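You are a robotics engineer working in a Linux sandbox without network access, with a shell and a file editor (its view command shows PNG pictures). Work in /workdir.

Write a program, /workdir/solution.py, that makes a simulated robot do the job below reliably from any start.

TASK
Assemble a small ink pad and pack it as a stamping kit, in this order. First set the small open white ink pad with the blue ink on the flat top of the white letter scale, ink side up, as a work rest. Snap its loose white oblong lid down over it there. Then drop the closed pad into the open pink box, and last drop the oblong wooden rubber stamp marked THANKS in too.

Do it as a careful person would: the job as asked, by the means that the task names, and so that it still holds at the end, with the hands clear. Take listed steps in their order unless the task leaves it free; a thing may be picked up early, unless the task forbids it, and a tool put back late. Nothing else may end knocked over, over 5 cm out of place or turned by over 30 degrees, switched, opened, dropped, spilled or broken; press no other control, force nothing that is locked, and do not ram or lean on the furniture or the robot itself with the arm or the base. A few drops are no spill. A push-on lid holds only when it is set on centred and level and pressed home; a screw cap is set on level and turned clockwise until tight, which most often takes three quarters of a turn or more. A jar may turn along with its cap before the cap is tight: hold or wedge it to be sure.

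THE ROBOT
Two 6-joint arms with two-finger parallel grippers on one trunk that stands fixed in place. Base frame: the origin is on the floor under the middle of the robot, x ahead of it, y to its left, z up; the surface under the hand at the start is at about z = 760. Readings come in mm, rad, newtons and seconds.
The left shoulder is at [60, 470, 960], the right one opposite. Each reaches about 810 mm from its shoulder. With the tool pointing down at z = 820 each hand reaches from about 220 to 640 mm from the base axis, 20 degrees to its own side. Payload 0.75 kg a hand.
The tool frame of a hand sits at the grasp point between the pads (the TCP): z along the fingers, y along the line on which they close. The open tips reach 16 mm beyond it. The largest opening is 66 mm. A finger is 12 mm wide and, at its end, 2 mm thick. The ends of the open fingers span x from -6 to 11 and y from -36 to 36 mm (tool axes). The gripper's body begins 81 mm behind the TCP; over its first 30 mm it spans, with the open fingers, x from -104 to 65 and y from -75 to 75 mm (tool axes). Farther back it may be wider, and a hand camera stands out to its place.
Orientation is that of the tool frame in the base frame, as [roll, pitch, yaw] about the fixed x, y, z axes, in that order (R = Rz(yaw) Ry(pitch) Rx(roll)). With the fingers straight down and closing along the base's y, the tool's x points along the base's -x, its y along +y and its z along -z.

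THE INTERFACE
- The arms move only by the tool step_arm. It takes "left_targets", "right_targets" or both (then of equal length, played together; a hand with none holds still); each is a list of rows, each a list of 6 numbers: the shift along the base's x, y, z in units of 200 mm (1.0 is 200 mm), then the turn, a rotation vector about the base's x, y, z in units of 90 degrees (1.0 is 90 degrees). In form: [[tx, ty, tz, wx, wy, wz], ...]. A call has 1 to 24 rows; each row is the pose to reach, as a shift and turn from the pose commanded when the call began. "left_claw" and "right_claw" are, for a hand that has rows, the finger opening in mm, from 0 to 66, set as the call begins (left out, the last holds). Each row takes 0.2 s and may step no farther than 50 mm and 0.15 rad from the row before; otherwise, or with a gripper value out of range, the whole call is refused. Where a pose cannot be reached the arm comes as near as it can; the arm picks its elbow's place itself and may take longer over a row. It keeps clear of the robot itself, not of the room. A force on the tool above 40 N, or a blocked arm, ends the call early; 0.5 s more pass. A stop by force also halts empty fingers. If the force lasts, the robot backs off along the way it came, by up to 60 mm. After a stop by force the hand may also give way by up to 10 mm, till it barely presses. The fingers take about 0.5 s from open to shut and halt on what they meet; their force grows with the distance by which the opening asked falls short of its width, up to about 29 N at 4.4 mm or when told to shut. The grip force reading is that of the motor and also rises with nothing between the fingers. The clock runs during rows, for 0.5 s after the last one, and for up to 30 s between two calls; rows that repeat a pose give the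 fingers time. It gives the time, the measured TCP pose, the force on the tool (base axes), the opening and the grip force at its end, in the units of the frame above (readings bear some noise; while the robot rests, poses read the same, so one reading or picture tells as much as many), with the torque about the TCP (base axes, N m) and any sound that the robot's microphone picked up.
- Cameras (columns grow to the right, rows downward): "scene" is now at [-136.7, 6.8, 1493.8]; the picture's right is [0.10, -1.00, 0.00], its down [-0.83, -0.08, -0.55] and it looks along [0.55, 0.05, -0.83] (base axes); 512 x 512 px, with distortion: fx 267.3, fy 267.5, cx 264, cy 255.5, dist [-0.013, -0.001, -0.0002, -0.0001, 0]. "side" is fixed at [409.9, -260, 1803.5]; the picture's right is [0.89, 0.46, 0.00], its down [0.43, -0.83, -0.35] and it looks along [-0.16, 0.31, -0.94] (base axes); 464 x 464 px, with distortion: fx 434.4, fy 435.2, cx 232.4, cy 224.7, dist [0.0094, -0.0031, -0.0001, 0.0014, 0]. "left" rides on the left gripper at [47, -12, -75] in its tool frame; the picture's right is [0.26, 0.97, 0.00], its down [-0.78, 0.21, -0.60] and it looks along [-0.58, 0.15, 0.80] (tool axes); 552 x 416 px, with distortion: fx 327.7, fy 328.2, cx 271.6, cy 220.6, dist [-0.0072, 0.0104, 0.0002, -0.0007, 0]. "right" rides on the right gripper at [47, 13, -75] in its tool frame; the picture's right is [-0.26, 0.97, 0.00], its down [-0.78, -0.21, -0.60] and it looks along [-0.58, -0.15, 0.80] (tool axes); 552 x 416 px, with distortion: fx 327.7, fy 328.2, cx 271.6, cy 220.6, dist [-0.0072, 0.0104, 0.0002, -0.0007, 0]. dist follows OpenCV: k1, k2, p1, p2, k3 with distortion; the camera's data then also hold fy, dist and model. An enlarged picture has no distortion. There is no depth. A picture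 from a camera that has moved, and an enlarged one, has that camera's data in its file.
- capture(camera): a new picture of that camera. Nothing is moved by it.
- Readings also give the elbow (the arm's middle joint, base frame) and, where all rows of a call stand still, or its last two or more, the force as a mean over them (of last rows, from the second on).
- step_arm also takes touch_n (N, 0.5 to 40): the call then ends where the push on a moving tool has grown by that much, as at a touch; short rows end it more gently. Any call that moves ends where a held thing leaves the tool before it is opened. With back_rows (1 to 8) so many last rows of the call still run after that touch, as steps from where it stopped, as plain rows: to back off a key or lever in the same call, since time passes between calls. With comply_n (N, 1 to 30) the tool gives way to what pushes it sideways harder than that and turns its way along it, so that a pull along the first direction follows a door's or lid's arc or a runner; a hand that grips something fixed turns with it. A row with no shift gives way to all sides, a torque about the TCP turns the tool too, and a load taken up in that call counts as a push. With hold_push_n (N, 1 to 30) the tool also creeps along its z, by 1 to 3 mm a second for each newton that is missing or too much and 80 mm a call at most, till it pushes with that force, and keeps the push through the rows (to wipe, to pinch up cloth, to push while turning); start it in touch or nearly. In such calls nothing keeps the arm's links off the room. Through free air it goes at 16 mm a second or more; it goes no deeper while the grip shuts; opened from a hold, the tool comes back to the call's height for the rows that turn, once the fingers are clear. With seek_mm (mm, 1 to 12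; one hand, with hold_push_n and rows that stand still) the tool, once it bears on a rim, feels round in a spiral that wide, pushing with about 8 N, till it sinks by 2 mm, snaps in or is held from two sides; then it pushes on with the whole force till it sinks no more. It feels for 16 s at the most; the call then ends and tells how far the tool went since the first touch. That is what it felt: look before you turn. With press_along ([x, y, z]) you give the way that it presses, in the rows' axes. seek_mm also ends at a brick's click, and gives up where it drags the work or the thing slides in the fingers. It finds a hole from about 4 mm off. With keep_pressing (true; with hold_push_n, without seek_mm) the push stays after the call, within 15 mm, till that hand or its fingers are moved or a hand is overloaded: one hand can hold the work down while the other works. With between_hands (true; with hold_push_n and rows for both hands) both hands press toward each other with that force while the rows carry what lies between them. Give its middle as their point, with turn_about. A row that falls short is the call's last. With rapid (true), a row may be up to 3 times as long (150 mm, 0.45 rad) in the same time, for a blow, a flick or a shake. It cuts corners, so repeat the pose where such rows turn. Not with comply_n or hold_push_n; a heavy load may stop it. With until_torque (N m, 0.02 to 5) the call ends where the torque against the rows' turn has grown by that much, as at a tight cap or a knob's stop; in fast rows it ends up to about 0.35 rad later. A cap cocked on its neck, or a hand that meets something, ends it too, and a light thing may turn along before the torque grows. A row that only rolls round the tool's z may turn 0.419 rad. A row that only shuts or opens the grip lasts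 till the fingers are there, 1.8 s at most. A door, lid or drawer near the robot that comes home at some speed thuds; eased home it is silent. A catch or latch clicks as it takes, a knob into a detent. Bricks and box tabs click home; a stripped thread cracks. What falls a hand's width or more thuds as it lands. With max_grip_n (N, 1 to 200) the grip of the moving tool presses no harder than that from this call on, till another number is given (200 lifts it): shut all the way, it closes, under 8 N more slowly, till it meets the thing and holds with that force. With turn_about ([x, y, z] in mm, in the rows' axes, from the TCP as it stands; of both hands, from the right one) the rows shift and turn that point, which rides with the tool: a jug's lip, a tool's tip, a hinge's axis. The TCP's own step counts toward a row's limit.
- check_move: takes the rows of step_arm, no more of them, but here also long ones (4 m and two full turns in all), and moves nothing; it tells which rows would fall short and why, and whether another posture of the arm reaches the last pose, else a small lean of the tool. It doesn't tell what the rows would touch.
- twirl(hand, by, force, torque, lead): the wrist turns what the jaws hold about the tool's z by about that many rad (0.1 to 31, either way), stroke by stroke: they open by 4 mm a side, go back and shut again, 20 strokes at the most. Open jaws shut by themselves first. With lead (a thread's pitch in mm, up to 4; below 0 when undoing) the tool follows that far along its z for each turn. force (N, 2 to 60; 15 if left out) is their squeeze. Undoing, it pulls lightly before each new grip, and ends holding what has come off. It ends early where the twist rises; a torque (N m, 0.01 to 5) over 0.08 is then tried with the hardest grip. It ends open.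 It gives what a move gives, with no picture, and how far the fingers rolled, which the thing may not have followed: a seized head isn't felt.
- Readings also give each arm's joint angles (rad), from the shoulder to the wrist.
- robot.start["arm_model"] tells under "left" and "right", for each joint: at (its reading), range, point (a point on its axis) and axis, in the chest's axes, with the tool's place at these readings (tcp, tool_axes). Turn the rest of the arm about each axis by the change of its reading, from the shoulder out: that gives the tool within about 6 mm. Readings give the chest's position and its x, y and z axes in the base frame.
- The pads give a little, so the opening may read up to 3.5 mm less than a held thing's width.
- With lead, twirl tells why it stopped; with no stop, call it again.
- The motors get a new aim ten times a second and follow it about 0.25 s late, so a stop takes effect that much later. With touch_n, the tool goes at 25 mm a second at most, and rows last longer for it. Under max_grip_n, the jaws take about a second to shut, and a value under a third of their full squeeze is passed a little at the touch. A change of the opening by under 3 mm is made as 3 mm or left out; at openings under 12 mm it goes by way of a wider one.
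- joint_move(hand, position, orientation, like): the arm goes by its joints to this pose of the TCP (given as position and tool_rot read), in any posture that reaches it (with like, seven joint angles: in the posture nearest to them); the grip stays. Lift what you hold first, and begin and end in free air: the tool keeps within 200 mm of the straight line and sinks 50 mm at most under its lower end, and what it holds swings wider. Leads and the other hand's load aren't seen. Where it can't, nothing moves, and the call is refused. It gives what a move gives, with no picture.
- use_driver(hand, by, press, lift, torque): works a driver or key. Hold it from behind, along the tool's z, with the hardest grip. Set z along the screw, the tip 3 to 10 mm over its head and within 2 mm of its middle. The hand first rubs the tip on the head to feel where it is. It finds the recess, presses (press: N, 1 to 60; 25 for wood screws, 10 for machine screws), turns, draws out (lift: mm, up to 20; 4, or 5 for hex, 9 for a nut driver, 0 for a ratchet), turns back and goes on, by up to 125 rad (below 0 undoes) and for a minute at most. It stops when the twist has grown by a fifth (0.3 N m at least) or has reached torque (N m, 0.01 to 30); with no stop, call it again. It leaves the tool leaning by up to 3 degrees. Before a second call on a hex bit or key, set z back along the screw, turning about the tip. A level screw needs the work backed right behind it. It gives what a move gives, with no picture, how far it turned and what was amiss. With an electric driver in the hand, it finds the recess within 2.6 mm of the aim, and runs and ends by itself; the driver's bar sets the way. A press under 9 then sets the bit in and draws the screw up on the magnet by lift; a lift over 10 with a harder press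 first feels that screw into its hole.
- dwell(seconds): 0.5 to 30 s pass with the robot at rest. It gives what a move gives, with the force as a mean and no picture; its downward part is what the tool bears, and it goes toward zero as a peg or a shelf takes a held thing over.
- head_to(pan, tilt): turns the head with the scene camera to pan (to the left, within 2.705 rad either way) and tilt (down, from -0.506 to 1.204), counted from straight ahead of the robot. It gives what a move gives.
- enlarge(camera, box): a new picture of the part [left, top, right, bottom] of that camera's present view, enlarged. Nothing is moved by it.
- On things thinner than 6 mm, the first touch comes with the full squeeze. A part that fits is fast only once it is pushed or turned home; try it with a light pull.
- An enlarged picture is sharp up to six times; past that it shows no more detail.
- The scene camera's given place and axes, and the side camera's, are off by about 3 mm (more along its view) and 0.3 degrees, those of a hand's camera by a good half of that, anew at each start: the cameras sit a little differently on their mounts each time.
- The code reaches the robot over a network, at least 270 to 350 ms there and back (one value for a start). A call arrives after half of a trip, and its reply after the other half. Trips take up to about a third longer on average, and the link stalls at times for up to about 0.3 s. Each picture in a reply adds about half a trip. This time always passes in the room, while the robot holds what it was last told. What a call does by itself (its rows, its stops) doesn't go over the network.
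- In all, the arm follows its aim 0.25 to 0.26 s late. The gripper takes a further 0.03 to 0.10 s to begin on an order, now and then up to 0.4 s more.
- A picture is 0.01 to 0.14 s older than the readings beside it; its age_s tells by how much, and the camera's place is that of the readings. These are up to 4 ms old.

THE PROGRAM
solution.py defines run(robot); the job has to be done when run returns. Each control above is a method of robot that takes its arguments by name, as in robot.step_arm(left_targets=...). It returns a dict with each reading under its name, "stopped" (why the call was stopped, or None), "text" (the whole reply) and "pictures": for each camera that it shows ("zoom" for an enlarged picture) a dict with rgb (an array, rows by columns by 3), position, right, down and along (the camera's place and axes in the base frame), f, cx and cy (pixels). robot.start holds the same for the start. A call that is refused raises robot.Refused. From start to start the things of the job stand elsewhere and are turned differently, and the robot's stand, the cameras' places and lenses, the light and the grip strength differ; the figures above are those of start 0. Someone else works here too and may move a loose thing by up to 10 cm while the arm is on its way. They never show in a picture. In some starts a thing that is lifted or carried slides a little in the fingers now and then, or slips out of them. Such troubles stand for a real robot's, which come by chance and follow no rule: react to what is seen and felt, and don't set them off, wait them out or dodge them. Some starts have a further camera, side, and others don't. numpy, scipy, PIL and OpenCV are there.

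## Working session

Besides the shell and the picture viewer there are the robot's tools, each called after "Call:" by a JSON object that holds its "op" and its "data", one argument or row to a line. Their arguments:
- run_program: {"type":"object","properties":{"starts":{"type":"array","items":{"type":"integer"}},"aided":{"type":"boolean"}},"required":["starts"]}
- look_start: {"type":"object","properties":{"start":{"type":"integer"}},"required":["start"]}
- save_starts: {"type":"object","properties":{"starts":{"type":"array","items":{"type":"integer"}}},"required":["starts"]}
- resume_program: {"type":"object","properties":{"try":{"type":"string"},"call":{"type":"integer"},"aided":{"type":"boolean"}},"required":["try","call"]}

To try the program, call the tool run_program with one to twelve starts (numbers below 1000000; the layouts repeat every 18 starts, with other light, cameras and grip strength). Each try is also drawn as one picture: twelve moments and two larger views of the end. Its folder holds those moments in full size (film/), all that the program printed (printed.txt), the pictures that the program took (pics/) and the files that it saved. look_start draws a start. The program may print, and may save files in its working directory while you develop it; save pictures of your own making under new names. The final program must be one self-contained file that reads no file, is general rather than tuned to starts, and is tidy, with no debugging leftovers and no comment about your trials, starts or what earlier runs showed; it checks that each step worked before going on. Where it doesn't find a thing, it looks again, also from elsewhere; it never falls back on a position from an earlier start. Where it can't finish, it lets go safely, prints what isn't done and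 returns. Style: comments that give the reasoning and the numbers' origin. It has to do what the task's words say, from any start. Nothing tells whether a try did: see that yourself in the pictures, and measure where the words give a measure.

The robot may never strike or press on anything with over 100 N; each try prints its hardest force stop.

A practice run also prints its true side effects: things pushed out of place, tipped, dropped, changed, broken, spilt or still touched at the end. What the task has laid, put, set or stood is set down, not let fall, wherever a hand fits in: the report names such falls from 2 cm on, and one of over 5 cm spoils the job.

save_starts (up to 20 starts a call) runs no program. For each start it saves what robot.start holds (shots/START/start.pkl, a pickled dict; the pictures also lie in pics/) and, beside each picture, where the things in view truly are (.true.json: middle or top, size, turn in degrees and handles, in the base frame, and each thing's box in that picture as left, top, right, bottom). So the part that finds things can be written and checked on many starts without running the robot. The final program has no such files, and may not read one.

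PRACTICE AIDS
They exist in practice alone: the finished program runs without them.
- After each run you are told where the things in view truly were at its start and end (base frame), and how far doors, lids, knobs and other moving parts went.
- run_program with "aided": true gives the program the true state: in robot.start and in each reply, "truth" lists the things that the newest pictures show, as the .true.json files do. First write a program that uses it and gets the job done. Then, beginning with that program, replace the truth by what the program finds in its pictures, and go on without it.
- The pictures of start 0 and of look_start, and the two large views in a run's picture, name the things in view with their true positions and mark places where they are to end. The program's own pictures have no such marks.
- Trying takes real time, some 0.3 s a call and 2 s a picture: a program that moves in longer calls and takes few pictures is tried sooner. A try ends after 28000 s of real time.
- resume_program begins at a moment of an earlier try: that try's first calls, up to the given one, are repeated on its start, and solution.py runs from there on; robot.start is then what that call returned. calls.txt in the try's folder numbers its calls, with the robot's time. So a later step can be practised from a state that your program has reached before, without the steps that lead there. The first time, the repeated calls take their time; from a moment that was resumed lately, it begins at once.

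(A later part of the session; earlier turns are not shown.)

```bash
cd /workdir && cat src/a_geometry.py src/b_vision.py
```

```text
"""Assemble a small ink pad on the letter scale, then pack it and the stamp in the pink box.

The head camera tells where the things lie. The arms' readings are off by more than the
lid's fit allows, so before each grip and before the snap the hand's own camera measures
the thing against the fingers. What a hand cannot place well from its grip, it sets down
on a bare spot, where it or the other hand takes it anew.

Lengths are in mm and angles in rad unless stated. The things' sizes were measured in
pictures, and each colour threshold lies between the thing's value and the table's.
"""

import itertools
import re

import cv2
import numpy as np
from scipy.ndimage import gaussian_filter1d, map_coordinates, maximum_filter1d
from scipy.spatial.transform import Rotation

# ---------------------------------------------------------------------------
# Poses are 4 x 4 matrices in mm. A thing's frame has its origin in the middle
# of its underside, x along its length and z up.
# ---------------------------------------------------------------------------

TABLE_Z = 760.0                      # from the robot's description
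DEG = np.pi / 180


def frame(shift=(0, 0, 0), turn=(0, 0, 0)):
    """The pose with this shift and this rotation vector or matrix."""
    pose = np.eye(4)
    turn = np.asarray(turn, float)
    pose[:3, :3] = turn if turn.ndim == 2 else cv2.Rodrigues(turn)[0]
    pose[:3, 3] = shift
    return pose


def lying(x, y, z, yaw):
    return frame((x, y, z), (0, 0, yaw))


def inverse(pose):
    return frame(-pose[:3, :3].T @ pose[:3, 3], pose[:3, :3].T)


def apply(pose, points):
    return np.asarray(points, float) @ pose[:3, :3].T + pose[:3, 3]


def shifted(pose, by):
    """The pose moved along the base axes."""
    return frame(by) @ pose


def difference(a, b):
    """Shift and rotation vector, in base axes, that take pose b to pose a."""
    return np.r_[a[:3, 3] - b[:3, 3], Rotation.from_matrix(a[:3, :3] @ b[:3, :3].T).as_rotvec()]


def nudged(pose, step):
    """The counterpart of difference: nudged(b, difference(a, b)) is a."""
    return frame(pose[:3, 3] + step[:3], frame(turn=step[3:])[:3, :3] @ pose[:3, :3])


def yaw_of(pose):
    return np.arctan2(pose[1, 0], pose[0, 0])


def tilt_of(pose):
    return np.arccos(np.clip(pose[2, 2], -1, 1))


def levelled(pose):
    return lying(*pose[:3, 3], yaw_of(pose))


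def apart(a, b):
    """Distance of two poses as seen from above."""
    return np.hypot(*(a[:2, 3] - b[:2, 3]))


def outline(length, width, z, radius=0.0, middle=(0, 0)):
    """Points round a level rectangle with rounded corners, counter-clockwise."""
    points = []
    for quarter, (sx, sy) in enumerate([(1, 1), (-1, 1), (-1, -1), (1, -1)]):
        for angle in (quarter + np.linspace(0, 1, 4 if radius else 1)) * np.pi / 2:
            points.append((middle[0] + sx * (length / 2 - radius) + radius * np.cos(angle),
                           middle[1] + sy * (width / 2 - radius) + radius * np.sin(angle), z))
    return np.array(points)


# ---------------------------------------------------------------------------
# Seeing: a patch of colour suggests where a thing is, then the edges of its
# model are fitted to the picture. The share of edges found tells it from
# look-alikes.
# ---------------------------------------------------------------------------

# How far a fit may stray from its guess along and about the base axes (mm, rad).
FLAT = np.array([50, 50, 0.01, 1e-4, 1e-4, 1])
LEVEL = np.array([50, 50, 1, 0.001, 0.001, 1])
FREE = np.array([50, 50, 50, 0.1, 0.1, 1])


def opened(mask, size=3):
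    """The mask without its specks and necks, up to this size."""
    return cv2.morphologyEx(mask.astype(np.uint8), cv2.MORPH_OPEN, np.ones((size, size), np.uint8))


def joined(mask, rows, columns):
    """The mask with its gaps filled, up to this size."""
    return cv2.morphologyEx(mask.astype(np.uint8), cv2.MORPH_CLOSE, np.ones((rows, columns), np.uint8))


class Picture:
    """A picture without distortion or colour cast, and its camera's pose."""

    def __init__(self, data):
        self.focal = np.array([data["f"], data.get("fy", data["f"])])
        self.centre = np.array([data["cx"], data["cy"]])
        axes = np.column_stack([data["right"], data["down"], data["along"]])
        self.pose = frame(data["position"], Rotation.from_matrix(axes).as_matrix())
        rgb = np.asarray(data["rgb"], np.float32)
        if "dist" in data:
            lens = np.array([[self.focal[0], 0, self.centre[0]], [0, self.focal[1], self.centre[1]], [0, 0, 1]])
            rgb = cv2.undistort(rgb, lens, np.asarray(data["dist"], float))
        rgb = cv2.GaussianBlur(rgb, (0, 0), 0.7)
        # Table and scale are white and make up most of what is bright in every view.
        least = rgb.min(axis=2)
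        white = np.median(rgb[least >= 0.75 * np.percentile(least, 90)], axis=0)
        red, green, blue = np.moveaxis(rgb / np.maximum(white, 1), 2, 0)
        # Ratios do not depend on shade, so they pick out patches; differences
        # blur evenly to both sides, so they place edges.
        self.maps = {
            "blue": (blue - red) / (blue + red + 0.15),
            "ink": 1 - red,
            "tan": (red - blue) / (red + blue + 0.15),
            "wood": red - blue,
            "rose": (red - green) / (red + green + 0.15),
            "pink": red - green,
            "green": (green - np.maximum(red, blue)) / (green + 0.1),
            "dark": 1 - (red + green + blue) / 3,
        }
        self.size = np.array(least.shape[::-1])

    def project(self, points):
        seen = apply(inverse(self.pose), points)
        return self.centre + self.focal * seen[..., :2] / np.maximum(seen[..., 2:], 1)

    def on_level(self, pixels, z):
        """Where the rays of these pixels meet the level z."""
        slopes = (np.asarray(pixels, float) - self.centre) / self.focal
        rays = np.c_[slopes, np.ones(len(slopes))] @ self.pose[:3, :3].T
        return self.pose[:3, 3] + rays * (z - self.pose[2, 3]) / np.minimum(rays[:, 2:], -0.05)

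    def pixels_per_mm(self, point):
        return self.focal[0] / max(apply(inverse(self.pose), point)[2], 20)

    def shows(self, pixels, margin=2):
        return np.all((pixels > margin) & (pixels < self.size - 1 - margin), axis=-1)

    def sample(self, name, pixels):
        return map_coordinates(self.maps[name], [pixels[..., 1], pixels[..., 0]], order=1, mode="nearest")

    def bare(self, points):
        """Whether all these points show as plain white, in light or in shade."""
        pixels, limits = self.project(points), {"dark": 0.4, "tan": 0.06, "rose": 0.06}
        return all(np.abs(self.sample(name, pixels)).max() < most for name, most in limits.items())

    def patches(self, mask, z, least_area, most_area):
        """The patches of a mask as polygons on the level z, if their hull's area (mm2) fits."""
        for contour in cv2.findContours(opened(mask), cv2.RETR_EXTERNAL, cv2.CHAIN_APPROX_NONE)[0]:
            polygon = self.on_level(contour[:, 0], z)[:, :2].astype(np.float32)
            if least_area < cv2.contourArea(cv2.convexHull(polygon)) < most_area:
                yield polygon

    def edge_offsets(self, name, pixels, normals, reach):
        """How far along each normal the map falls most steeply (pixels), and by how much."""
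        steps = np.arange(-np.ceil(reach) - 3, np.ceil(reach) + 3.1, 0.5)
        lines = pixels[:, None] + steps[:, None] * normals[:, None]
        across = normals[:, None, ::-1] * (1, -1)
        profile = sum(self.sample(name, lines + side * across) for side in (-1.5, 0, 1.5)) / 3
        fall = -gaussian_filter1d(profile, 1.5, axis=1, order=1, mode="nearest")
        best = np.argmax(fall * np.exp(-(steps / (2 * reach)) ** 2) * (np.abs(steps) <= reach), axis=1)
        best = np.clip(best, 6, len(steps) - 7)
        rows = np.arange(len(best))
        before, peak, after = (fall[rows, best + k] for k in (-1, 0, 1))
        fine = np.clip(0.5 * (after - before) / np.maximum(2 * peak - before - after, 1e-6), -1, 1)
        return steps[best] + 0.5 * fine, profile[rows, best - 4] - profile[rows, best + 4]


def ring(points):
    """The sides of a polygon as pairs of points."""
    return np.stack([points, np.roll(points, -1, axis=0)], axis=1)


def silhouette(points, picture, pose):
    """The sides of a convex body's outline, counter-clockwise as the camera sees them."""
    pixels = picture.project(apply(pose, points)).astype(np.float32)
    return ring(points[cv2.convexHull(pixels, clockwise=True, returnPoints=False)[:, 0]])


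def long_axis(polygon):
    """Middle and direction of the rectangle that encloses a polygon."""
    corners = cv2.boxPoints(cv2.minAreaRect(polygon))
    side = max(corners[1] - corners[0], corners[2] - corners[1], key=np.linalg.norm)
    return corners.mean(axis=0), np.arctan2(side[1], side[0])


class Model:
    """What a thing looks like. Its edges run with the colour on their left."""

    colour = "ink"                   # the map whose edges are fitted
    rough = None                     # another map for the first, wide steps
    contrast = 0.1                   # the least fall of that map at an edge
    spacing = 1.5                    # mm between the points tried along an edge
    slack = 0.6                      # mm by which the thing may differ from its model
    reach = 6.0                      # mm by which a first guess may be off
    enough = 0.7                     # share of the edge points that must be found
    give = FREE                      # what a close view can tell of its pose
    turns = 2                        # in how many turns about z it looks the same
    upside_down = False              # whether it shows the thing so

    def edges(self, picture, pose):
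        raise NotImplementedError

    def guesses(self, picture, z):
        """Rough poses of the thing, if it rests on the level z."""
        return []

    def plausible(self, picture, pose):
        return True

    def fit(self, picture, pose, give):
        """Refine a pose; give is how far its six coordinates may be off (mm, rad).

        Returns the pose and the share of the edge points that bear it out.
        """
        guess, share = pose, 0.0
        for part in (1, 1, 0.6, 0.4, 0.25, 0.2, 0.15, 0.1, 0.1):
            scale = picture.pixels_per_mm(pose[:3, 3])
            points, ways = [], []
            for start, end in self.edges(picture, pose):
                count = int(np.linalg.norm(end - start) / self.spacing)
                points += [start + (end - start) * (k + 1) / (count + 1) for k in range(count)]
                ways += [(end - start) / np.linalg.norm(end - start)] * count
            if len(points) < 12:
                return pose, 0.0
            points, ways = np.array(points), np.array(ways)
            pixels = picture.project(apply(pose, points))
            along = picture.project(apply(pose, points + ways)) - pixels
            normals = along[:, ::-1] * (-1, 1) / np.maximum(np.linalg.norm(along, axis=1), 1e-6)[:, None]
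            reach = max(part * self.reach * scale, 2.0)
            colour = self.rough if self.rough and part > 0.3 else self.colour
            offsets, falls = picture.edge_offsets(colour, pixels, normals, reach)
            found = picture.shows(pixels) & (falls > self.contrast)
            if found.sum() < 12:
                return pose, 0.0
            steps = np.diag([0.1] * 3 + [0.001] * 3)
            slopes = np.array([((picture.project(apply(nudged(pose, step), points)) - pixels) * normals).sum(axis=1)
                               / step.sum() for step in steps]).T
            step, prior = np.zeros(6), np.diag(1 / np.square(give))
            for spread in np.array([1, 0.5, 0.3]) * reach:
                weights = found / (1 + ((offsets - slopes @ step) / spread) ** 2) ** 2
                step = np.linalg.solve((slopes.T * weights) @ slopes + prior,
                                       (slopes.T * weights) @ offsets + prior @ difference(guess, pose))
            pose = nudged(pose, step)
            share = np.mean(found & (np.abs(offsets - slopes @ step) < max(1.0, self.slack * scale)))
        return pose, share

    def find(self, picture, z, give=None, expected=()):
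        """All poses at which the picture shows the thing, the best first."""
        give = self.give if give is None else give
        fits = [self.fit(picture, guess, give) for guess in [*expected, *self.guesses(picture, z)]]
        fits.sort(key=lambda fit: -fit[1])
        return [pose for pose, share in fits if share >= self.enough and self.plausible(picture, pose)]


class Felt(Model):
    """The open pad, by its blue felt: the white base hardly shows on white."""

    body = np.vstack([outline(54.8, 27.9, z, radius=3) for z in (6.9, 13.0)])
    rough = "blue"                   # colour is blurred, but tells the felt from the base in shadow

    def edges(self, picture, pose):
        return silhouette(self.body, picture, pose)

    def guesses(self, picture, z):
        for patch in picture.patches(picture.maps["blue"] > 0.16, z + 10, 800, 3400):
            (x, y), yaw = long_axis(patch)
            yield lying(x, y, z, yaw)

    def plausible(self, picture, pose):
        return np.median(picture.sample("blue", picture.project(apply(pose, outline(40, 16, 13, 6))))) > 0.14


class Label(Model):
    """The lid, by the three by three blue squares printed on it."""

    middle = 4.0                     # the squares lie this far toward the words DYE INK
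    pitch, square = 8.45, 7.05
    spacing, slack, reach, contrast, enough, turns = 1.7, 0.35, 1.5, 0.015, 0.6, 1

    def __init__(self, height, upside_down=False):
        """The lid is translucent: upside down, it shows its print mirrored."""
        self.height, self.upside_down = height, upside_down
        places = [(self.middle + i * self.pitch, j * self.pitch) for i in (-1, 0, 1) for j in (-1, 0, 1)]
        self.sides = np.vstack([ring(outline(self.square, self.square, self.height, middle=p)) for p in places])
        # The darkness of the whole print, words as bars, tells its two ends apart.
        x, y = self.grid(0)
        marks = [(px, py, self.square, self.square, 0.47 - 0.0125 * (px - self.middle - py)) for px, py in places]
        marks += [(self.middle + px, 0, *rest) for px, *rest in
                  [(14.8, 1, 24, 0.4), (19.1, 5.7, 19, 0.35), (-17.7, 3.5, 19, 0.22), (-26.1, 2.7, 17, 0.25)]]
        ink = sum(dark * (abs(x - px) < long / 2) * (abs(y - py) < wide / 2) for px, py, long, wide, dark in marks)
        self.print = self.unshaded(cv2.GaussianBlur(ink[::-1] if upside_down else ink, (0, 0), 1.2))

    @staticmethod
    def grid(margin):
        """Two points a mm, within the 56 x 28 mm label: under a sheen it is much brighter than the lid."""
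        return np.meshgrid(*(np.arange(-half - margin, half + margin + 0.1, 0.5) for half in (26, 12)))

    @staticmethod
    def unshaded(ink):
        return (ink - cv2.GaussianBlur(ink, (0, 0), 10)).astype(np.float32)

    def edges(self, picture, pose):
        return self.sides

    def match(self, picture, pose, margin):
        """Slide the label by up to margin mm in its own plane: best correlation and pose."""
        x, y = self.grid(margin)
        seen = picture.sample("ink", picture.project(apply(pose, np.stack([x, y, 0 * x + self.height], axis=-1))))
        scores = cv2.matchTemplate(self.unshaded(np.minimum(seen, 0.8)), self.print, cv2.TM_CCOEFF_NORMED)
        _, score, _, (column, row) = cv2.minMaxLoc(scores)
        return score, pose @ frame((column / 2 - margin, row / 2 - margin, 0))

    def best_way(self, picture, pose):
        """The squares also fit when turned or a row off; returns the whole print's best correlation and its pose."""
        middle = frame((self.middle, 0, 0))
        ways = [pose @ middle @ lying(i * self.pitch, j * self.pitch, 0, k * np.pi / 2) @ inverse(middle)
                for i, j in itertools.product((0, -1, 1), repeat=2) for k in range(4)]
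        return max(((self.match(picture, way, 1)[0], way) for way in ways), key=lambda match: match[0])

    def fit(self, picture, pose, give):
        return super().fit(picture, self.best_way(picture, super().fit(picture, pose, give)[0])[1], give)

    def guesses(self, picture, z):
        for least in (0.1, 0.05):                # a sheen makes the squares pale
            for patch in picture.patches(joined(picture.maps["blue"] > least, 9, 9), z + self.height, 100, 1100):
                (x, y), _ = long_axis(patch)
                score, pose = max((self.match(picture, lying(x, y, z, yaw) @ frame((-self.middle, 0, 0)), 7)
                                   for yaw in np.arange(0, 360, 7.5) * DEG), key=lambda match: match[0])
                if score > 0.45:
                    yield pose

    def plausible(self, picture, pose):
        """The other pads' lids bear the same print in other colours. Its mirror image matches some 0.08 worse."""
        squares = picture.project(apply(pose, self.sides.reshape(9, 8, 3).mean(axis=1)))
        least = max(0.62, self.best_way(picture, pose @ np.diag([1, -1, 1, 1]))[0] - 0.04)
        return np.mean(picture.sample("blue", squares)) > 0.02 and self.match(picture, pose, 1)[0] > least


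class Shell(Model):
    """The pad upside down, open or closed, by its plastic, which is a shade warmer than the table."""

    colour, contrast, slack, enough, give, upside_down = "tan", 0.003, 1.5, 0.65, LEVEL, True

    def __init__(self, bottom, top):
        self.top, self.body = top, np.vstack([outline(66.5, 38.5, z, radius=8) for z in (bottom, top)])

    def edges(self, picture, pose):
        return silhouette(self.body, picture, pose)

    def guesses(self, picture, z):
        cream = cv2.GaussianBlur(picture.maps["tan"], (0, 0), 1.5)
        for least in np.arange(0.004, 0.03, 0.004):              # the table's own tint varies, most near the box
            for patch in picture.patches(opened((cream > least) & (cream < 0.06), 9), z + 10, 1800, 5000):
                (x, y), yaw = long_axis(patch)
                yield lying(x, y, z, yaw)

    def plausible(self, picture, pose):
        """It is warmer than what is round it and shows no print, not even one that a sheen has paled."""
        rings = np.array([outline(k * 12, k * 7, self.top, k * 2) for k in range(1, 9)])
        tan, dark = (picture.sample(name, picture.project(apply(pose, rings))) for name in ("tan", "dark"))
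        return (-0.02 < tan[:4].min() and tan[:4].max() < 0.06 and dark[:4].max() < 0.55
                and np.median(tan[:4]) > np.median(tan[6:]) + 0.009)


class Block(Model):
    """The stamp, by the outline of its wood, which has eased edges."""

    colour, contrast, slack, redness = "wood", 0.04, 1.2, 0.6

    def __init__(self, width=33.5, bottom=4.2, top=25.0):
        self.body = np.vstack([outline(61.2 - inset, width - inset, z, radius=2)
                               for z, inset in ((bottom, 3), (bottom + 1.5, 0), (top - 1.5, 0), (top, 3))])

    def edges(self, picture, pose):
        return silhouette(self.body, picture, pose)

    def guesses(self, picture, z):
        neck = int(16 * picture.pixels_per_mm(picture.on_level([picture.size / 2], z)[0])) | 1
        for size in (3, neck):                   # a blending tool's handle may join the patch
            for patch in picture.patches(opened(picture.maps["wood"] > 0.08, size), z + 14, 1300, 6000):
                (x, y), yaw = long_axis(patch)
                for turn in (0, -25 * DEG, 25 * DEG, 90 * DEG):  # its sides widen the patch
                    yield lying(x, y, z, yaw + turn)

    def plausible(self, picture, pose):
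        """It is tan rather than pink, at least on its sides: glare can turn its top white."""
        pixels = picture.project(apply(pose, np.vstack([outline(58, 30, z, 8) for z in (10, 18, 25)])))
        tan, rose = picture.sample("tan", pixels), picture.sample("rose", pixels)
        return np.mean((tan > 0.03) & (rose < self.redness * tan)) > 0.3


class Tumbled(Block):
    """The stamp after a fall: upright, on its side or upside down. Its red rubber may show, and counts as wood."""

    forms = Block(), Block(24.5, 0, 33.5), Block(33.5, 0, 24)
    give, redness, enough = LEVEL, 1.0, 0.65

    def fit(self, picture, pose, give):
        return max((form.fit(picture, pose, give) for form in self.forms), key=lambda fit: fit[1])


class Handles(Model):
    """The row of upright blending tools. From the head they look like one long, narrow patch of wood."""

    def guesses(self, picture, z):
        for patch in picture.patches(picture.maps["wood"] > 0.08, z, 9000, 16000):
            depth, width = np.ptp(patch, axis=0)
            if depth > 2 * width:
                yield lying(*patch[np.argmin(patch[:, 0])] + (40, 0), z, 0)


class Carton(Model):
    """The box, by the pink outer walls that face the camera."""

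    top, foot = outline(131, 131, 97), outline(131, 131, 0)
    colour, contrast, spacing, slack, reach, enough, turns = "pink", 0.04, 4.0, 1.5, 25.0, 0.5, 4

    def edges(self, picture, pose):
        eye = inverse(pose)[:3] @ picture.pose[:, 3]
        facing = [eye[:2] @ (a + b)[:2] / 131 > 131 for a, b in ring(self.foot)]
        sides = []
        for k in np.nonzero(facing)[0]:
            n = (k + 1) % 4
            sides += [(self.foot[k], self.foot[n]), (self.top[n], self.top[k])]
            sides += [(self.top[k], self.foot[k])] * (not facing[k - 1])
            sides += [(self.foot[n], self.top[n])] * (not facing[n])
        return sides

    def guesses(self, picture, z):
        ribbon = int(25 * picture.pixels_per_mm((400, 0, z))) | 1        # it parts each wall into two patches
        for patch in picture.patches(joined(opened(picture.maps["rose"] > 0.1), 1, ribbon), z, 3000, 90000):
            # The walls' feet are the patch's near side; pink cards may join it behind.
            rays = patch - picture.pose[:2, 3]
            distance = np.linalg.norm(rays, axis=1)
            near = np.c_[patch, np.full(len(patch), z)][distance < distance.min() + 110]
            for yaw in np.arange(0, 90, 15) * DEG:
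                pose = lying(*picture.pose[:2, 3], z, yaw)
                low, high = (extreme(apply(inverse(pose), near), axis=0)[:2] for extreme in (np.min, np.max))
                yield pose @ frame((*np.where(low > 0, low + 65, np.where(high < 0, high - 65, (low + high) / 2)), 0))

    def plausible(self, picture, pose):
        """Unlike a pink card, it is not pink in the middle."""
        return np.median(picture.sample("rose", picture.project(apply(pose, outline(70, 70, 97, 20))))) < 0.1


class Rim(Model):
    """The box from close above, by the pink line round its white lining; the hand hides much of it."""

    colour, contrast, spacing, slack, reach, enough, give, turns = "pink", 0.03, 3.0, 0.8, 20.0, 0.2, LEVEL, 4

    def edges(self, picture, pose):
        return ring(outline(127, 127, 97)[::-1])


class Panel(Model):
    """The scale, by its green display and the round black button beside it."""

    tare = (-86, -55)                # the button's place
    display = outline(24, 60, 18, middle=(-86, 0))
    button = np.vstack([outline(17.5, 17.5, 18, 8.7, tare), outline(17.5, 17.5, 20, 8.7, tare)])
    colour, contrast, slack, enough, turns = "dark", 0.06, 1.0, 0.8, 1

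    def edges(self, picture, pose):
        return np.vstack([ring(self.display), silhouette(self.button, picture, pose)])

    def guesses(self, picture, z):
        for patch in picture.patches(picture.maps["green"] > 0.02, z + 18, 800, 2200):
            (x, y), yaw = long_axis(patch)
            for turn in (-90 * DEG, 90 * DEG):
                yield lying(x, y, z, yaw + turn) @ frame((86, 0, 0))

    def plausible(self, picture, pose):
        return np.median(picture.sample("dark", picture.project(apply(pose, outline(13, 13, 20, 6, self.tare))))) > 0.4


class Fingers(Model):
    """The fingertips in the tool's frame, as a hand camera sees them against the table."""

    # The outer edge, the tip and the far inner edge; y counts from the gripping face.
    rim = np.array([(11.8, 8.9, -1.0), (8.5, 0.4, 16.4), (-1.6, 0.2, 15.8), (-10.9, 2.6, -11.0)])
    colour, contrast, spacing, slack, reach, enough = "dark", 0.25, 1.0, 0.3, 8.0, 0.8

    def __init__(self, opening):
        one = self.rim + (0, opening / 2, 0)
        self.sides = np.vstack([ring(one)[:3], ring(one[::-1] * (1, -1, 1))[:3]])

    def edges(self, picture, pose):
        return self.sides
```

```bash
cd /workdir && cat src/c_arm.py
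```

```text
# ---------------------------------------------------------------------------
# Moving: the joints are soft and stick, and their readings are off. Each arm
# learns how far it trails its orders and, from its camera, where it truly is.
# ---------------------------------------------------------------------------

# The tool with its fingers down, in a frame between the very tips.
DOWN = frame(turn=(0, np.pi, 0)) @ frame((-3.5, 0, -16))


class Setback(Exception):
    """A step did not work; the robot clears its hands, looks again and retries."""


def photograph(robot, camera, view=None, points=None):
    """A new picture, enlarged round the points if given; view is a whole one with the camera's present pose."""
    if points is None:
        return Picture(robot.capture(camera=camera)["pictures"][camera])
    pixels = view.project(points)
    low, high = pixels.min(axis=0), pixels.max(axis=0)
    half = view.size / 2 * np.clip(np.max((high - low) / view.size), 1 / 6, 1)       # sharp up to six times
    middle = np.clip((low + high) / 2, half, view.size - half)
    box = [int(round(edge)) for edge in np.r_[middle - half, middle + half]]
    return Picture(robot.enlarge(camera=camera, box=box)["pictures"]["zoom"])


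class Arm:
    JOINTS = [0, 1, 3, 4, 5, 6]      # the third of the seven readings is a dummy
    ROW_MM, ROW_RAD = 25.0, 0.104    # of the tool, and of all joints together: about half a row's limit
    STIFFNESS = np.array([43, 265, 227, 10, 37, 10.4])       # N m per rad, from torque readings against lag
    DOUBT = np.repeat([0.03, 4.0], [6, 3])                   # usual size of the offsets below (rad, mm)

    def __init__(self, robot, side, sounds):
        self.robot, self.side = robot, side
        self.sounds = sounds                     # the lid's snaps and pops so far; both arms add to this list
        self.sign = 1 if side == "left" else -1
        model = robot.start["arm_model"][side]
        chest = frame(robot.start["chest position"], np.transpose(robot.start["chest axes"]))
        self.model_joints = np.array(model["at"])[self.JOINTS]
        tool_axes = Rotation.from_matrix(np.transpose(model["tool_axes"])).as_matrix()
        self.model_tool = chest @ frame(model["tcp"], tool_axes)
        self.limits = np.array(model["range"])[self.JOINTS].T
        self.pivots = apply(chest, np.array(model["point"])[self.JOINTS])
        self.axes = np.array(model["axis"])[self.JOINTS] @ chest[:3, :3].T
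        self.axes /= np.linalg.norm(self.axes, axis=1)[:, None]
        self.shoulder = self.pivots[1]
        self.offsets = np.zeros(9)               # of the six joints from their readings, and of the head camera's place
        self.trail = np.zeros((2, 6))            # learnt part of the lag, for joints going down and up
        self.way = np.ones(6, int)               # 1 where a joint last went up, else 0
        self.note(robot.start)
        self.order = self.joints                 # the joint angles last ordered
        self.view = Picture(robot.start["pictures"][side])
        self.mount = inverse(self.read) @ self.view.pose
        self.mount_checked = self.parked = False
        self.held, self.grip = None, None        # the thing in the hand, and its pose in the tool's frame

    def note(self, reply):
        def value(name):
            return np.array(reply[f"{self.side}_{name}"], float)

        self.reply = reply
        self.read = frame(value("position"), Rotation.from_euler("xyz", value("tool_rot")).as_matrix())
        self.joints = self.solve(self.read, value("joint angles")[self.JOINTS])      # finer than their readings
        self.opening = float(value("gripper_width"))
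        self.sounds += re.findall("snap|pop", " ".join(re.findall("heard:.*", reply["text"])))

    def bearing(self, pose):
        """The direction from the shoulder to a pose."""
        return np.arctan2(*(pose[:2, 3] - self.shoulder[:2])[::-1])

    def pose_at(self, joints):
        """Where the tool truly is at these readings."""
        return shifted(self.forward(joints + self.offsets[:6])[0], self.offsets[6:])

    @property
    def pose(self):
        return self.pose_at(self.joints)

    def calibrate(self, pose):
        """Take this as the tool's true pose by the least change of the offsets, unless it is too far off to be so."""
        most = (14, 14, 8, 4, 4, 5) if self.offsets.any() else (25, 25, 15, 10, 10, 12)      # mm and degrees
        if np.any(np.abs(difference(pose, self.pose)) > most * np.repeat([1, DEG], 3)):
            return False
        for _ in range(3):
            slopes = np.c_[self.forward(self.joints + self.offsets[:6])[1], np.eye(6, 3)] * self.DOUBT
            self.offsets += self.DOUBT * (np.linalg.pinv(slopes) @ difference(pose, self.pose))
        return True

    def forward(self, joints):
        """The tool's pose as it would be read at these joint angles, and its Jacobian."""
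        moved, axes, pivots = np.eye(4), [], []
        for axis, pivot, angle in zip(self.axes, self.pivots, joints - self.model_joints):
            axes.append(moved[:3, :3] @ axis)
            pivots.append(apply(moved, pivot))
            turn = cv2.Rodrigues(axis * angle)[0]
            moved = moved @ frame(pivot - turn @ pivot, turn)
        pose = moved @ self.model_tool
        return pose, np.c_[np.cross(axes, pose[:3, 3] - pivots), axes].T

    def solve(self, read, joints):
        """The joint angles near the given ones at which this pose is read, or None."""
        weights = np.repeat([1, 200], 3)         # the hand is 200 mm long
        for _ in range(40):
            pose, jacobian = self.forward(joints)
            miss = weights * difference(read, pose)
            if np.abs(miss).max() < 0.01:
                return joints
            slopes = weights[:, None] * jacobian
            step = np.linalg.solve(slopes.T @ slopes + np.eye(6), slopes.T @ miss)
            joints = joints + step * min(1, 0.4 / np.abs(step).max())
        return None

    def posture(self, pose):
        """The joints' readings at a true pose, elbow up and fingers down; None if the arm is too short."""
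        pose = shifted(pose, -self.offsets[6:])
        joints = np.array([-self.bearing(pose), 0.5, 1.5, 0, 1.15, 0])
        for _ in range(2):                       # the last joint's angle is found apart: it may be half a turn away
            rest = self.forward(joints)[0][:3, :3].T @ pose[:3, :3]
            joints[5] -= np.arctan2(rest[1, 0], rest[0, 0])
        joints = self.solve(pose, joints)
        return None if joints is None else (joints - self.offsets[:6] + np.pi) % (2 * np.pi) - np.pi

    def at_ease(self, pose):
        """Whether a pose keeps the joints off their ends and the wrist bent; straight, it would have to spin."""
        joints, (low, high) = self.posture(pose), self.limits
        return joints is not None and joints[4] > 0.4 and np.all((joints > low + 0.06) & (joints < high - 0.06))

    def stretch(self, pose):
        """Distance from the shoulder to the wrist, which lies 200 mm behind the TCP."""
        return np.linalg.norm(apply(pose, (0, 0, -200)) - self.shoulder)

    def path(self, *poses):
        """Joint angles along straight lines; the tool turns as the joints would, so none passes its limit."""
        path = [self.joints]
        for pose in poses:
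            start, end = path[-1], self.posture(pose)
            if end is None:
                raise Setback(f"the {self.side} hand cannot reach {pose[:3, 3].round()}")
            here, there = (self.forward(joints)[0][:3, 3] for joints in (start, end))
            count = int(max(np.linalg.norm(there - here) / self.ROW_MM, np.abs(end - start).sum() / self.ROW_RAD)) + 1
            for part in np.arange(1, count + 1) / count:
                between = start + part * (end - start)
                exact = self.solve(frame(here + part * (there - here), self.forward(between)[0][:3, :3]), between)
                path.append(between if exact is None else exact)
        return path

    def lag(self, joints):
        """Reading less order: the shoulder and elbow sag, and every joint trails by its friction (rad)."""
        reach = np.hypot(*(self.forward(joints)[0][:2, 3] - self.shoulder[:2]))
        sag = np.array([0, 0.052 * reach, 4, 0, 2, 0]) / 1000
        friction = np.array([2.5, 6 + 0.025 * reach, 5, 2.5, 2.2, 6]) / 1000
        return sag + friction * (1 - 2 * self.way) + self.trail[self.way, np.arange(6)]

    def send(self, orders, **options):
        """Order these joint angles, one after the other, as rows of step_arm."""
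        steps, self.parked = [], False
        for last, order in zip([self.order, *orders], orders):       # taking up the friction can make a row too long
            way = difference(self.forward(order)[0], self.forward(last)[0]).reshape(2, 3)
            count = int(max(*np.linalg.norm(way, axis=1) / (40, 0.12), np.abs(order - last).sum() / 0.14)) + 1
            steps += [last + (order - last) * (k + 1) / count for k in range(count)]
        while steps:
            start = self.forward(self.order)[0]
            rows = [difference(self.forward(order)[0], start) / np.repeat([200, np.pi / 2], 3) for order in steps[:24]]
            self.note(self.robot.step_arm(**{f"{self.side}_targets": [row.tolist() for row in rows]}, **options))
            self.order, steps = steps[len(rows) - 1], steps[len(rows):]
            if self.reply["stopped"]:
                self.order = self.joints         # a stop makes the measured pose the commanded one
                raise Setback(f"the {self.side} hand {self.reply['stopped']}")
            if "out of reach" in self.reply["text"]:
                self.order = self.joints - self.lag(self.joints)
                raise Setback(f"the {self.side} hand fell short")

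    def follow(self, path):
        """Order each joint ahead of the path by as much as it will lag."""
        orders = []
        for last, joints in zip(path, path[1:]):
            self.way = np.where(np.abs(joints - last) > 0.001, joints > last, self.way).astype(int)
            orders.append(joints - self.lag(joints))
        self.send(orders + orders[-1:])

    def move(self, goal, within=3.0, via=()):
        """Go to a true pose in free air, then correct until the tool is within so many mm of it."""
        for _ in range(4):
            path, via = self.path(*via, goal), ()
            self.follow(path)
            self.trail[self.way, np.arange(6)] += np.clip(0.8 * (self.joints - path[-1]), -0.01, 0.01)
            self.trail = np.clip(self.trail, -0.02, 0.02)
            if np.linalg.norm(difference(goal, self.pose)[:3]) < within:
                return

    def lower(self, goal, heights):
        """Aim at these heights over a pose until the tool is there or blocked; returns how high it has stayed."""
        for height in heights:
            self.follow(self.path(shifted(goal, (0, 0, height))))
            reached = self.pose[2, 3] - goal[2, 3]
            if reached < 1.5 or reached > height + 7:                # friction alone holds it back by 4 mm at most
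                break
        return reached

    def press(self, forces):
        """Push down with these forces in turn until a snap is heard, then ease off; returns whether it was.

        Ordering each joint as far as it gives keeps the tool from tilting.
        """
        eased, give = self.order, self.forward(self.joints)[1][:3].T @ (0, 0, -0.001) / self.STIFFNESS
        before = len(self.sounds)
        for newtons in forces:
            if "snap" not in self.sounds[before:]:
                self.send([eased + newtons * give] * 3)
        self.send([eased] * 2)
        return "snap" in self.sounds[before:]

    def jump(self, goal):
        """Go by joint_move, in free air. Unlike step_arm it orders a known pose."""
        order = self.posture(goal)
        pose = self.forward(order)[0]
        self.note(self.robot.joint_move(hand=self.side, position=pose[:3, 3].tolist(),
                                        orientation=Rotation.from_matrix(pose[:3, :3]).as_euler("xyz").tolist(),
                                        like=np.insert(order, 2, 0).tolist()))
        self.order, self.parked = order, True

    def fingers(self, opening, newtons=200):
        self.send([self.order] * 3, max_grip_n=newtons, **{f"{self.side}_claw": float(opening)})

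    def holding(self):
        """Whether the opening fits the thing in the hand; it may read 3.5 mm under its width."""
        return self.held is not None and self.held.least_width - 4.5 < self.opening < self.held.size[1] + 2.5

    def picture(self, points=None):
        self.view.pose = self.pose @ self.mount
        picture = photograph(self.robot, self.side, self.view, points)
        picture.pose = self.view.pose
        return picture

    def check_mount(self):
        """The camera sits some mm off its given place; the fingertips in its picture tell by how much."""
        if not self.mount_checked:
            fits = Fingers(self.opening).find(self.picture(), None, np.repeat([5, 0.003], 3), [self.pose])
            if fits:
                self.mount, self.mount_checked = inverse(fits[0]) @ self.pose @ self.mount, True
```

```bash
cd /workdir && cat src/d_bench.py
```

```text
# ---------------------------------------------------------------------------
# Planning: the table and the things on it form one relief. A hand whose
# points all lie above it can also come and go straight from above.
# ---------------------------------------------------------------------------

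OPEN = 54.0                          # 7 mm to spare on either side of the pad
NARROW = 14.0                        # both fingertips fit on a thing's top, whichever way it lies
SEATED = 5.6                         # the snapped lid's rim above the pad's underside
FLOOR, WALL = 4.0, 3.5               # of the box
STAND_X, STAND_Z = 195.0, 835.0      # front edge of the plate that bears the arms, measured in pictures
REACH = 562.0                        # stretched farther, friction alone reads near the 40 N stop
DROP = 38.0                          # the highest fall into the box; the hand does not fit in much deeper


def plate(xs, ys, z):
    """Points all over a rectangle, too close for the box's wall and its margins to pass between them."""
    xs, ys = (np.linspace(a, b, int(abs(b - a) / 12) + 2) for a, b in (xs, ys))
    return np.array(list(itertools.product(xs, ys, [z])))


def hand(opening):
    """The gripper in the tool's frame, measured in pictures: rail, camera and bracket (4 mm to spare), then fingers."""
    parts = [plate((-38, 30), (-76, 76), -70), plate((42, 64), (-26, 26), -65), plate((-108, -62), (-21, 21), -88)]
    parts += [outline(90, 90, z) for z in range(-110, -251, -20)]        # the wrist comes low in a steep lean
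    for z in np.arange(16, -70, -10):
        back, front, thick = (np.interp(z, (-50, -35, 0, 16), sizes)
                              for sizes in ((-28, -21, -7, -1.6), (27, 22, 12, 8.5), (29, 29, 10, 2)))
        parts += [plate((back, front), (side * opening / 2, side * (opening / 2 + thick)), z) for side in (1, -1)]
    return np.vstack(parts)


def leaning(roll, pitch, yaw):
    """A turn by these degrees: first about z, then y, then x."""
    return frame(turn=(roll * DEG, 0, 0)) @ frame(turn=(0, pitch * DEG, 0)) @ frame(turn=(0, 0, yaw * DEG))


class Thing:
    def __init__(self, name, model, size, tips=None, squeeze=200):
        self.name, self.model, self.size = name, model, np.array(size, float)
        self.models = [model]        # all ways in which it may show; model is the one last seen
        self.tips = tips             # how high above its underside the fingertips take it
        self.squeeze = squeeze       # with at most so many newtons
        self.least_width = size[1]   # that the fingers may find
        self.underside = plate(*np.outer(self.size[:2], (-0.5, 0.5)), 0)
        self.pose = None             # where it was last seen or let go
        self.surveyed = False        # whether that pose comes fresh from the head camera

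    def covers(self, points, margin=0.0):
        return np.all(np.abs(apply(inverse(self.pose), points)[..., :2]) < self.size[:2] / 2 + margin, axis=-1)

    def like(self, pose, other):
        """Of the poses that look the same as this one, the one turned most like the other."""
        poses = [pose @ leaning(0, 0, turn) for turn in range(0, 360, 360 // self.model.turns)]
        return pose if other is None else max(poses, key=lambda pose: pose[:3, 0] @ other[:3, 0])

    def around(self, pose, margin):
        return apply(pose, np.vstack([outline(*self.size[:2] + 2 * margin, z) for z in (0, self.size[2])]))


class Bench:
    """The things of the job, and the tool poses that handle them. A plan is None where there is none."""

    def __init__(self):
        # Sizes measured in pictures. Deep grips leave room for a slide in the fingers;
        # the full squeeze across the closed pad's seam can pop its lid.
        self.pad = Thing("ink pad", Felt(), (67, 39, 13), tips=1)
        self.lid = Thing("lid", Label(12), (68, 39, 12), tips=3)
        self.closed = Thing("closed pad", Label(12 + SEATED), (68, 39, 12 + SEATED), tips=3, squeeze=12)
        self.stamp = Thing("stamp", Block(), (62, 34, 25), tips=9)
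        self.box = Thing("box", Carton(), (131, 131, 97))
        self.scale = Thing("scale", Panel(), (220, 170, 18))
        self.tools = Thing("blending tools", Handles(), (80, 44, 75))            # the two within reach
        self.things = [self.pad, self.lid, self.closed, self.stamp, self.box, self.scale, self.tools]
        self.view = None             # the head's whole picture, with both hands parked
        self.reach, self.drop = REACH, DROP
        self.failed = []             # tool poses of grips that came to nothing

    def ease(self):
        """Allow more where no plan was found; a straight arm would be 606 mm long."""
        self.reach, self.drop = min(self.reach + 10, 582), self.drop + 9
        self.tools.size[:2] *= 0.9

    def shut(self, pose):
        """From now on pad and lid are one thing."""
        self.closed.pose, self.pad.pose, self.lid.pose = self.resting(self.closed, pose), None, None
        del self.pad.models[1:], self.lid.models[1:]

    def unshut(self):
        """The lid has come off: it may still lie on the pad, or either may have fallen."""
        self.pad.pose, self.lid.pose, self.closed.pose = self.closed.pose, self.closed.pose, None
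        self.fell(self.pad)
        self.fell(self.lid)

    def fell(self, thing):
        """It may have turned over, and then looks different."""
        if thing is self.stamp:
            thing.models, thing.size[2], thing.least_width = [Tumbled()], 34, 25
        else:
            backs = {self.pad: Shell(7, 11.5), self.lid: Label(0.5, upside_down=True), self.closed: Shell(2.5, 16)}
            thing.models[1:] = [backs[thing]]

    def to_turn(self, thing):
        """Whether a thing lies upside down, and that matters."""
        return thing.model.upside_down and thing is not self.closed

    @staticmethod
    def in_front(pose):
        """Whether a pose is on the near part of the table; the craft supplies lie behind it."""
        return 170 < pose[0, 3] < 620 and abs(pose[1, 3]) < 680

    def pan(self):
        """The middle of the scale's 146 x 140 mm pan, which lies behind the display."""
        return self.scale.pose @ frame((18, 0, self.scale.size[2]))

    def on_scale(self, thing):
        return (thing.pose is not None and self.scale.pose is not None and tilt_of(thing.pose) < 8 * DEG
                and np.all(np.abs(apply(inverse(self.pan()) @ thing.pose, thing.underside)[:, :2]) < 68))

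    def on_pad(self, pose):
        return pose is not None and self.pad.pose is not None and apart(pose, self.pad.pose) < 25

    def blocks_pan(self, pose):
        return pose is not None and apart(pose, self.pan()) < 85

    def in_box(self, thing):
        return thing.pose is not None and self.box.pose is not None and self.box.covers(thing.pose[:3, 3], -10)

    def resting(self, thing, pose):
        """The pose set level on the table, the scale or the box's floor."""
        z = TABLE_Z
        for base, height in ((self.scale, self.scale.size[2]), (self.box, FLOOR)):
            if thing.tips is not None and base.pose is not None and base.covers(pose[:3, 3]):
                z = TABLE_Z + height
        if thing is self.lid and self.on_pad(pose):
            z += SEATED
        return lying(*pose[:2, 3], z, yaw_of(pose))

    def sighted(self, thing, pose):
        """Note what the head camera saw; what lies in the box goes along with it."""
        pose = thing.like(pose, thing.pose)
        if thing is self.box and thing.pose is not None and self.in_box(self.closed):
            self.closed.pose = pose @ inverse(thing.pose) @ self.closed.pose
        thing.pose, thing.surveyed = pose, True

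    def relief(self, points, margin, without):
        """The height of whatever stands under or within the margin of each point."""
        level = np.where(points[:, 0] < STAND_X + margin, STAND_Z, TABLE_Z)
        for thing in self.things:
            if thing.pose is not None and thing not in without:
                top = thing.pose[2, 3] + thing.size[2]
                if thing is self.box:
                    top = np.where(thing.covers(points, -WALL - margin), TABLE_Z + FLOOR, top)
                if thing is self.scale:          # nothing may come near its button
                    top += 8 * (np.hypot(*(apply(inverse(thing.pose), points)[:, :2] - Panel.tare).T) < 12 + margin)
                level = np.where(thing.covers(points, margin), np.maximum(level, top), level)
        return level

    def vacant(self, thing, place, points, margin):
        """Whether these points of a thing would all lie on one flat top at this place."""
        return np.all(np.abs(self.relief(apply(place, points), margin, [thing]) - place[2, 3]) < 1)

    def headroom(self, pose, body, margin, without):
        points = apply(pose, body)
        return np.min(points[:, 2] - self.relief(points, margin, without))

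    @staticmethod
    def body(arm, opening):
        """The hand and what it holds, in the tool's frame."""
        return np.vstack([hand(opening)] + ([apply(arm.grip, arm.held.underside)] if arm.held else []))

    def rate(self, arm, pose, body, without, most_lift, margin=5.0):
        """Raise a tool pose until it is clear. Returns its cost, which counts like mm of lift, and the pose."""
        if arm.stretch(pose) > self.reach + 10:
            return np.inf, pose
        lift = max(0.0, -self.headroom(pose, body, margin, without))
        pose = shifted(pose, (0, 0, lift))
        stretch = arm.stretch(pose)
        if lift > most_lift or stretch > self.reach:
            return np.inf, pose
        twist = abs((yaw_of(pose) - arm.bearing(pose)) % (2 * np.pi) - np.pi)      # of the last joint
        return lift + max(0.0, stretch - 520) / 4 + twist ** 2, pose

    @staticmethod
    def cheapest(arm, offers):
        """Of (cost, pose) pairs, the cheapest pose that the arm reaches, also from above."""
        for cost, pose in sorted(offers, key=lambda offer: offer[0]):
            if cost < np.inf and all(arm.at_ease(shifted(pose, (0, 0, up))) for up in (0, 60)):
                return pose
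        return None

    def grips(self, arm, thing, pose, rolls=(0, -4, 4, -8, 8), alongs=(0, -8, 8, -16, 16)):
        """Ways to take a thing across its width. Leaning along its length adds reach and does not spoil the grip.

        What is to be turned over is best taken with the hand leaning all the way against that turn.
        """
        body = hand(OPEN)
        for flip, pitch, roll, along in itertools.product((0, 180), range(-40, 41, 8), rolls, alongs):
            tool = pose @ leaning(0, 0, flip) @ frame((along, 0, thing.tips)) @ leaning(roll, pitch, 0) @ DOWN
            cost, tool = self.rate(arm, tool, body, [thing], 5)
            cost += 2 * (40 - pitch) if self.to_turn(thing) else abs(pitch) / 2
            yield cost + 4 * abs(roll) + abs(along), tool

    def plan_grip(self, arm, thing):
        """What has failed is not repeated: from another side there may be less glare or more room."""
        def repeats(tool):
            return sum(apart(tool, other) < 25 and np.linalg.norm(difference(tool, other)[3:]) < 12 * DEG
                       for other in self.failed)

        offers = self.grips(arm, thing, thing.pose)
        return self.cheapest(arm, [(cost + 30 * repeats(tool), tool) for cost, tool in offers])

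    def plan_touch(self, arm, thing):
        """Both fingertips on the middle of a thing's top."""
        top, body, offers = frame(apply(thing.pose, (0, 0, thing.size[2]))), hand(NARROW), []
        for pitch, yaw in itertools.product(range(-45, 46, 15), range(0, 360, 20)):
            cost, tool = self.rate(arm, top @ leaning(0, 0, yaw) @ leaning(0, pitch, 0) @ DOWN, body, [thing], 12, 4)
            offers.append((cost + abs(pitch) / 2, tool))
        return self.cheapest(arm, offers)

    def plan_drag(self, arms, thing):
        """The shortest shift to a free spot where a hand gets at the thing, not toward the table's edge or the back."""
        x, y, z = thing.pose[:3, 3]
        for distance, angle in itertools.product((20, 35, 50, 70, 100, 130), np.arange(0, 360, 20) * DEG):
            way = distance * np.array([np.cos(angle), np.sin(angle), 0])
            place = self.resting(thing, shifted(thing.pose, way))
            swept = np.vstack([apply(thing.pose, thing.underside) + way * part for part in (0.4, 0.7, 1)])
            if (min(x, 310) <= place[0, 3] <= max(x, 510) and self.relief(swept, 0, [thing]).max() < z + 3
                    and self.vacant(thing, place, thing.underside, 10)
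                    and any(self.cheapest(arm, self.grips(arm, thing, place, [0], [0])) is not None for arm in arms)):
                return way
        return None

    def plan_set(self, arm, pose, without=()):
        """Bring the held thing to this pose, either way round."""
        body, without = self.body(arm, OPEN), [arm.held, *without]
        tools = [pose @ leaning(0, 0, flip) @ inverse(arm.grip) for flip in (0, 180)]
        return self.cheapest(arm, [self.rate(arm, tool, body, without, 6) for tool in tools])

    def plan_rest(self, arm):
        """The pad goes to the middle of the pan, in line with the arm, which then leans in its own plane."""
        return self.plan_set(arm, lying(*self.pan()[:3, 3], arm.bearing(self.pan())))

    def plan_seat(self, arm, slack=0.0):
        """A straight push needs the lid gripped in the middle and nearly upright, the tips clear of the pad's base."""
        tips = inverse(arm.grip) @ inverse(DOWN)
        if max(tilt_of(tips) / DEG - 20, abs(tips[0, 3]) - 7, 0.8 + 5 * tilt_of(tips) - tips[2, 3]) > slack:
            return None
        return self.plan_set(arm, self.pad.pose @ frame((0, 0, SEATED)), [self.pad])

    def plan_release(self, arm):
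        """Low in the box and, so that both things lie on its floor, to one side.

        The hand is nearly as wide as the box; only by leaning do its tips get off the middle.
        """
        thing, offers = arm.held, []
        body = self.body(arm, thing.size[1] + 6)
        for wall, aside, along in itertools.product(range(0, 360, 90), (0, 12, 17, 21, 25), (0, -14, 14)):
            place = self.box.pose @ leaning(0, 0, wall) @ frame((along, aside, FLOOR))
            if thing is self.closed and aside < 21:
                continue
            crowded = thing is not self.closed and self.closed.covers(apply(place, thing.underside), 2).any()
            for roll, pitch, flip in itertools.product((0, 6, 11, 15, 19), (0, -10, 10, -20, 20), (0, 180)):
                tool = place @ leaning(roll, pitch, flip) @ inverse(arm.grip)
                cost, tool = self.rate(arm, tool, body, [thing], self.drop)
                offers.append((cost + 50 * crowded + (roll + abs(pitch) + abs(along)) / 3, tool))
        return self.cheapest(arm, offers)

    def spots(self, arm):
        """Bare, flat places for the held thing, with their cost: those near by and off the table's edge are best."""
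        thing, patch = arm.held, plate((-54, 54), (-38, 38), 0)
        for x, y, yaw in itertools.product(range(260, 521, 20), range(-260, 401, 20), range(0, 180, 20)):
            place = self.resting(thing, lying(x, y, 0, yaw * DEG))
            if (not (thing is self.lid and self.blocks_pan(place))
                    and self.vacant(thing, place, patch, 0) and self.view.bare(apply(place, patch))):
                for flip in (0, 180):
                    yield apart(place, arm.pose) / 30 + max(0, 320 - x) / 2, place @ leaning(0, 0, flip)

    def plan_handover(self, giver, taker):
        """Set the held thing down where the taker gets the best grip on it."""
        thing, body, offers = giver.held, self.body(giver, OPEN), []
        for price, place in self.spots(giver):
            cost, tool = self.rate(giver, place @ inverse(giver.grip), body, [thing], 4, 12)
            if cost < np.inf:
                offers.append((price + cost + 2 * min(c for c, _ in self.grips(taker, thing, place, [0], [0])), tool))
        return self.cheapest(giver, offers)

    def plan_turn(self, arm):
        """Hold the thing on end just above a spot, 25 degrees past upright: from 10 degrees on it tips over."""
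        body, offers = self.body(arm, OPEN), []
        tipped = frame((0, 0, 40)) @ leaning(0, 115 * np.sign(arm.grip[0, 0]), 0) @ inverse(arm.grip)
        for price, place in self.spots(arm):
            cost, tool = self.rate(arm, place @ tipped, body, [arm.held], 12, 25)
            # The wrist stays off the craft supplies and off the robot's body.
            if apply(tool, (0, 0, -250))[0] < 500 and arm.stretch(tool) > 300:
                offers.append((price + cost, tool))
        return self.cheapest(arm, offers)
```

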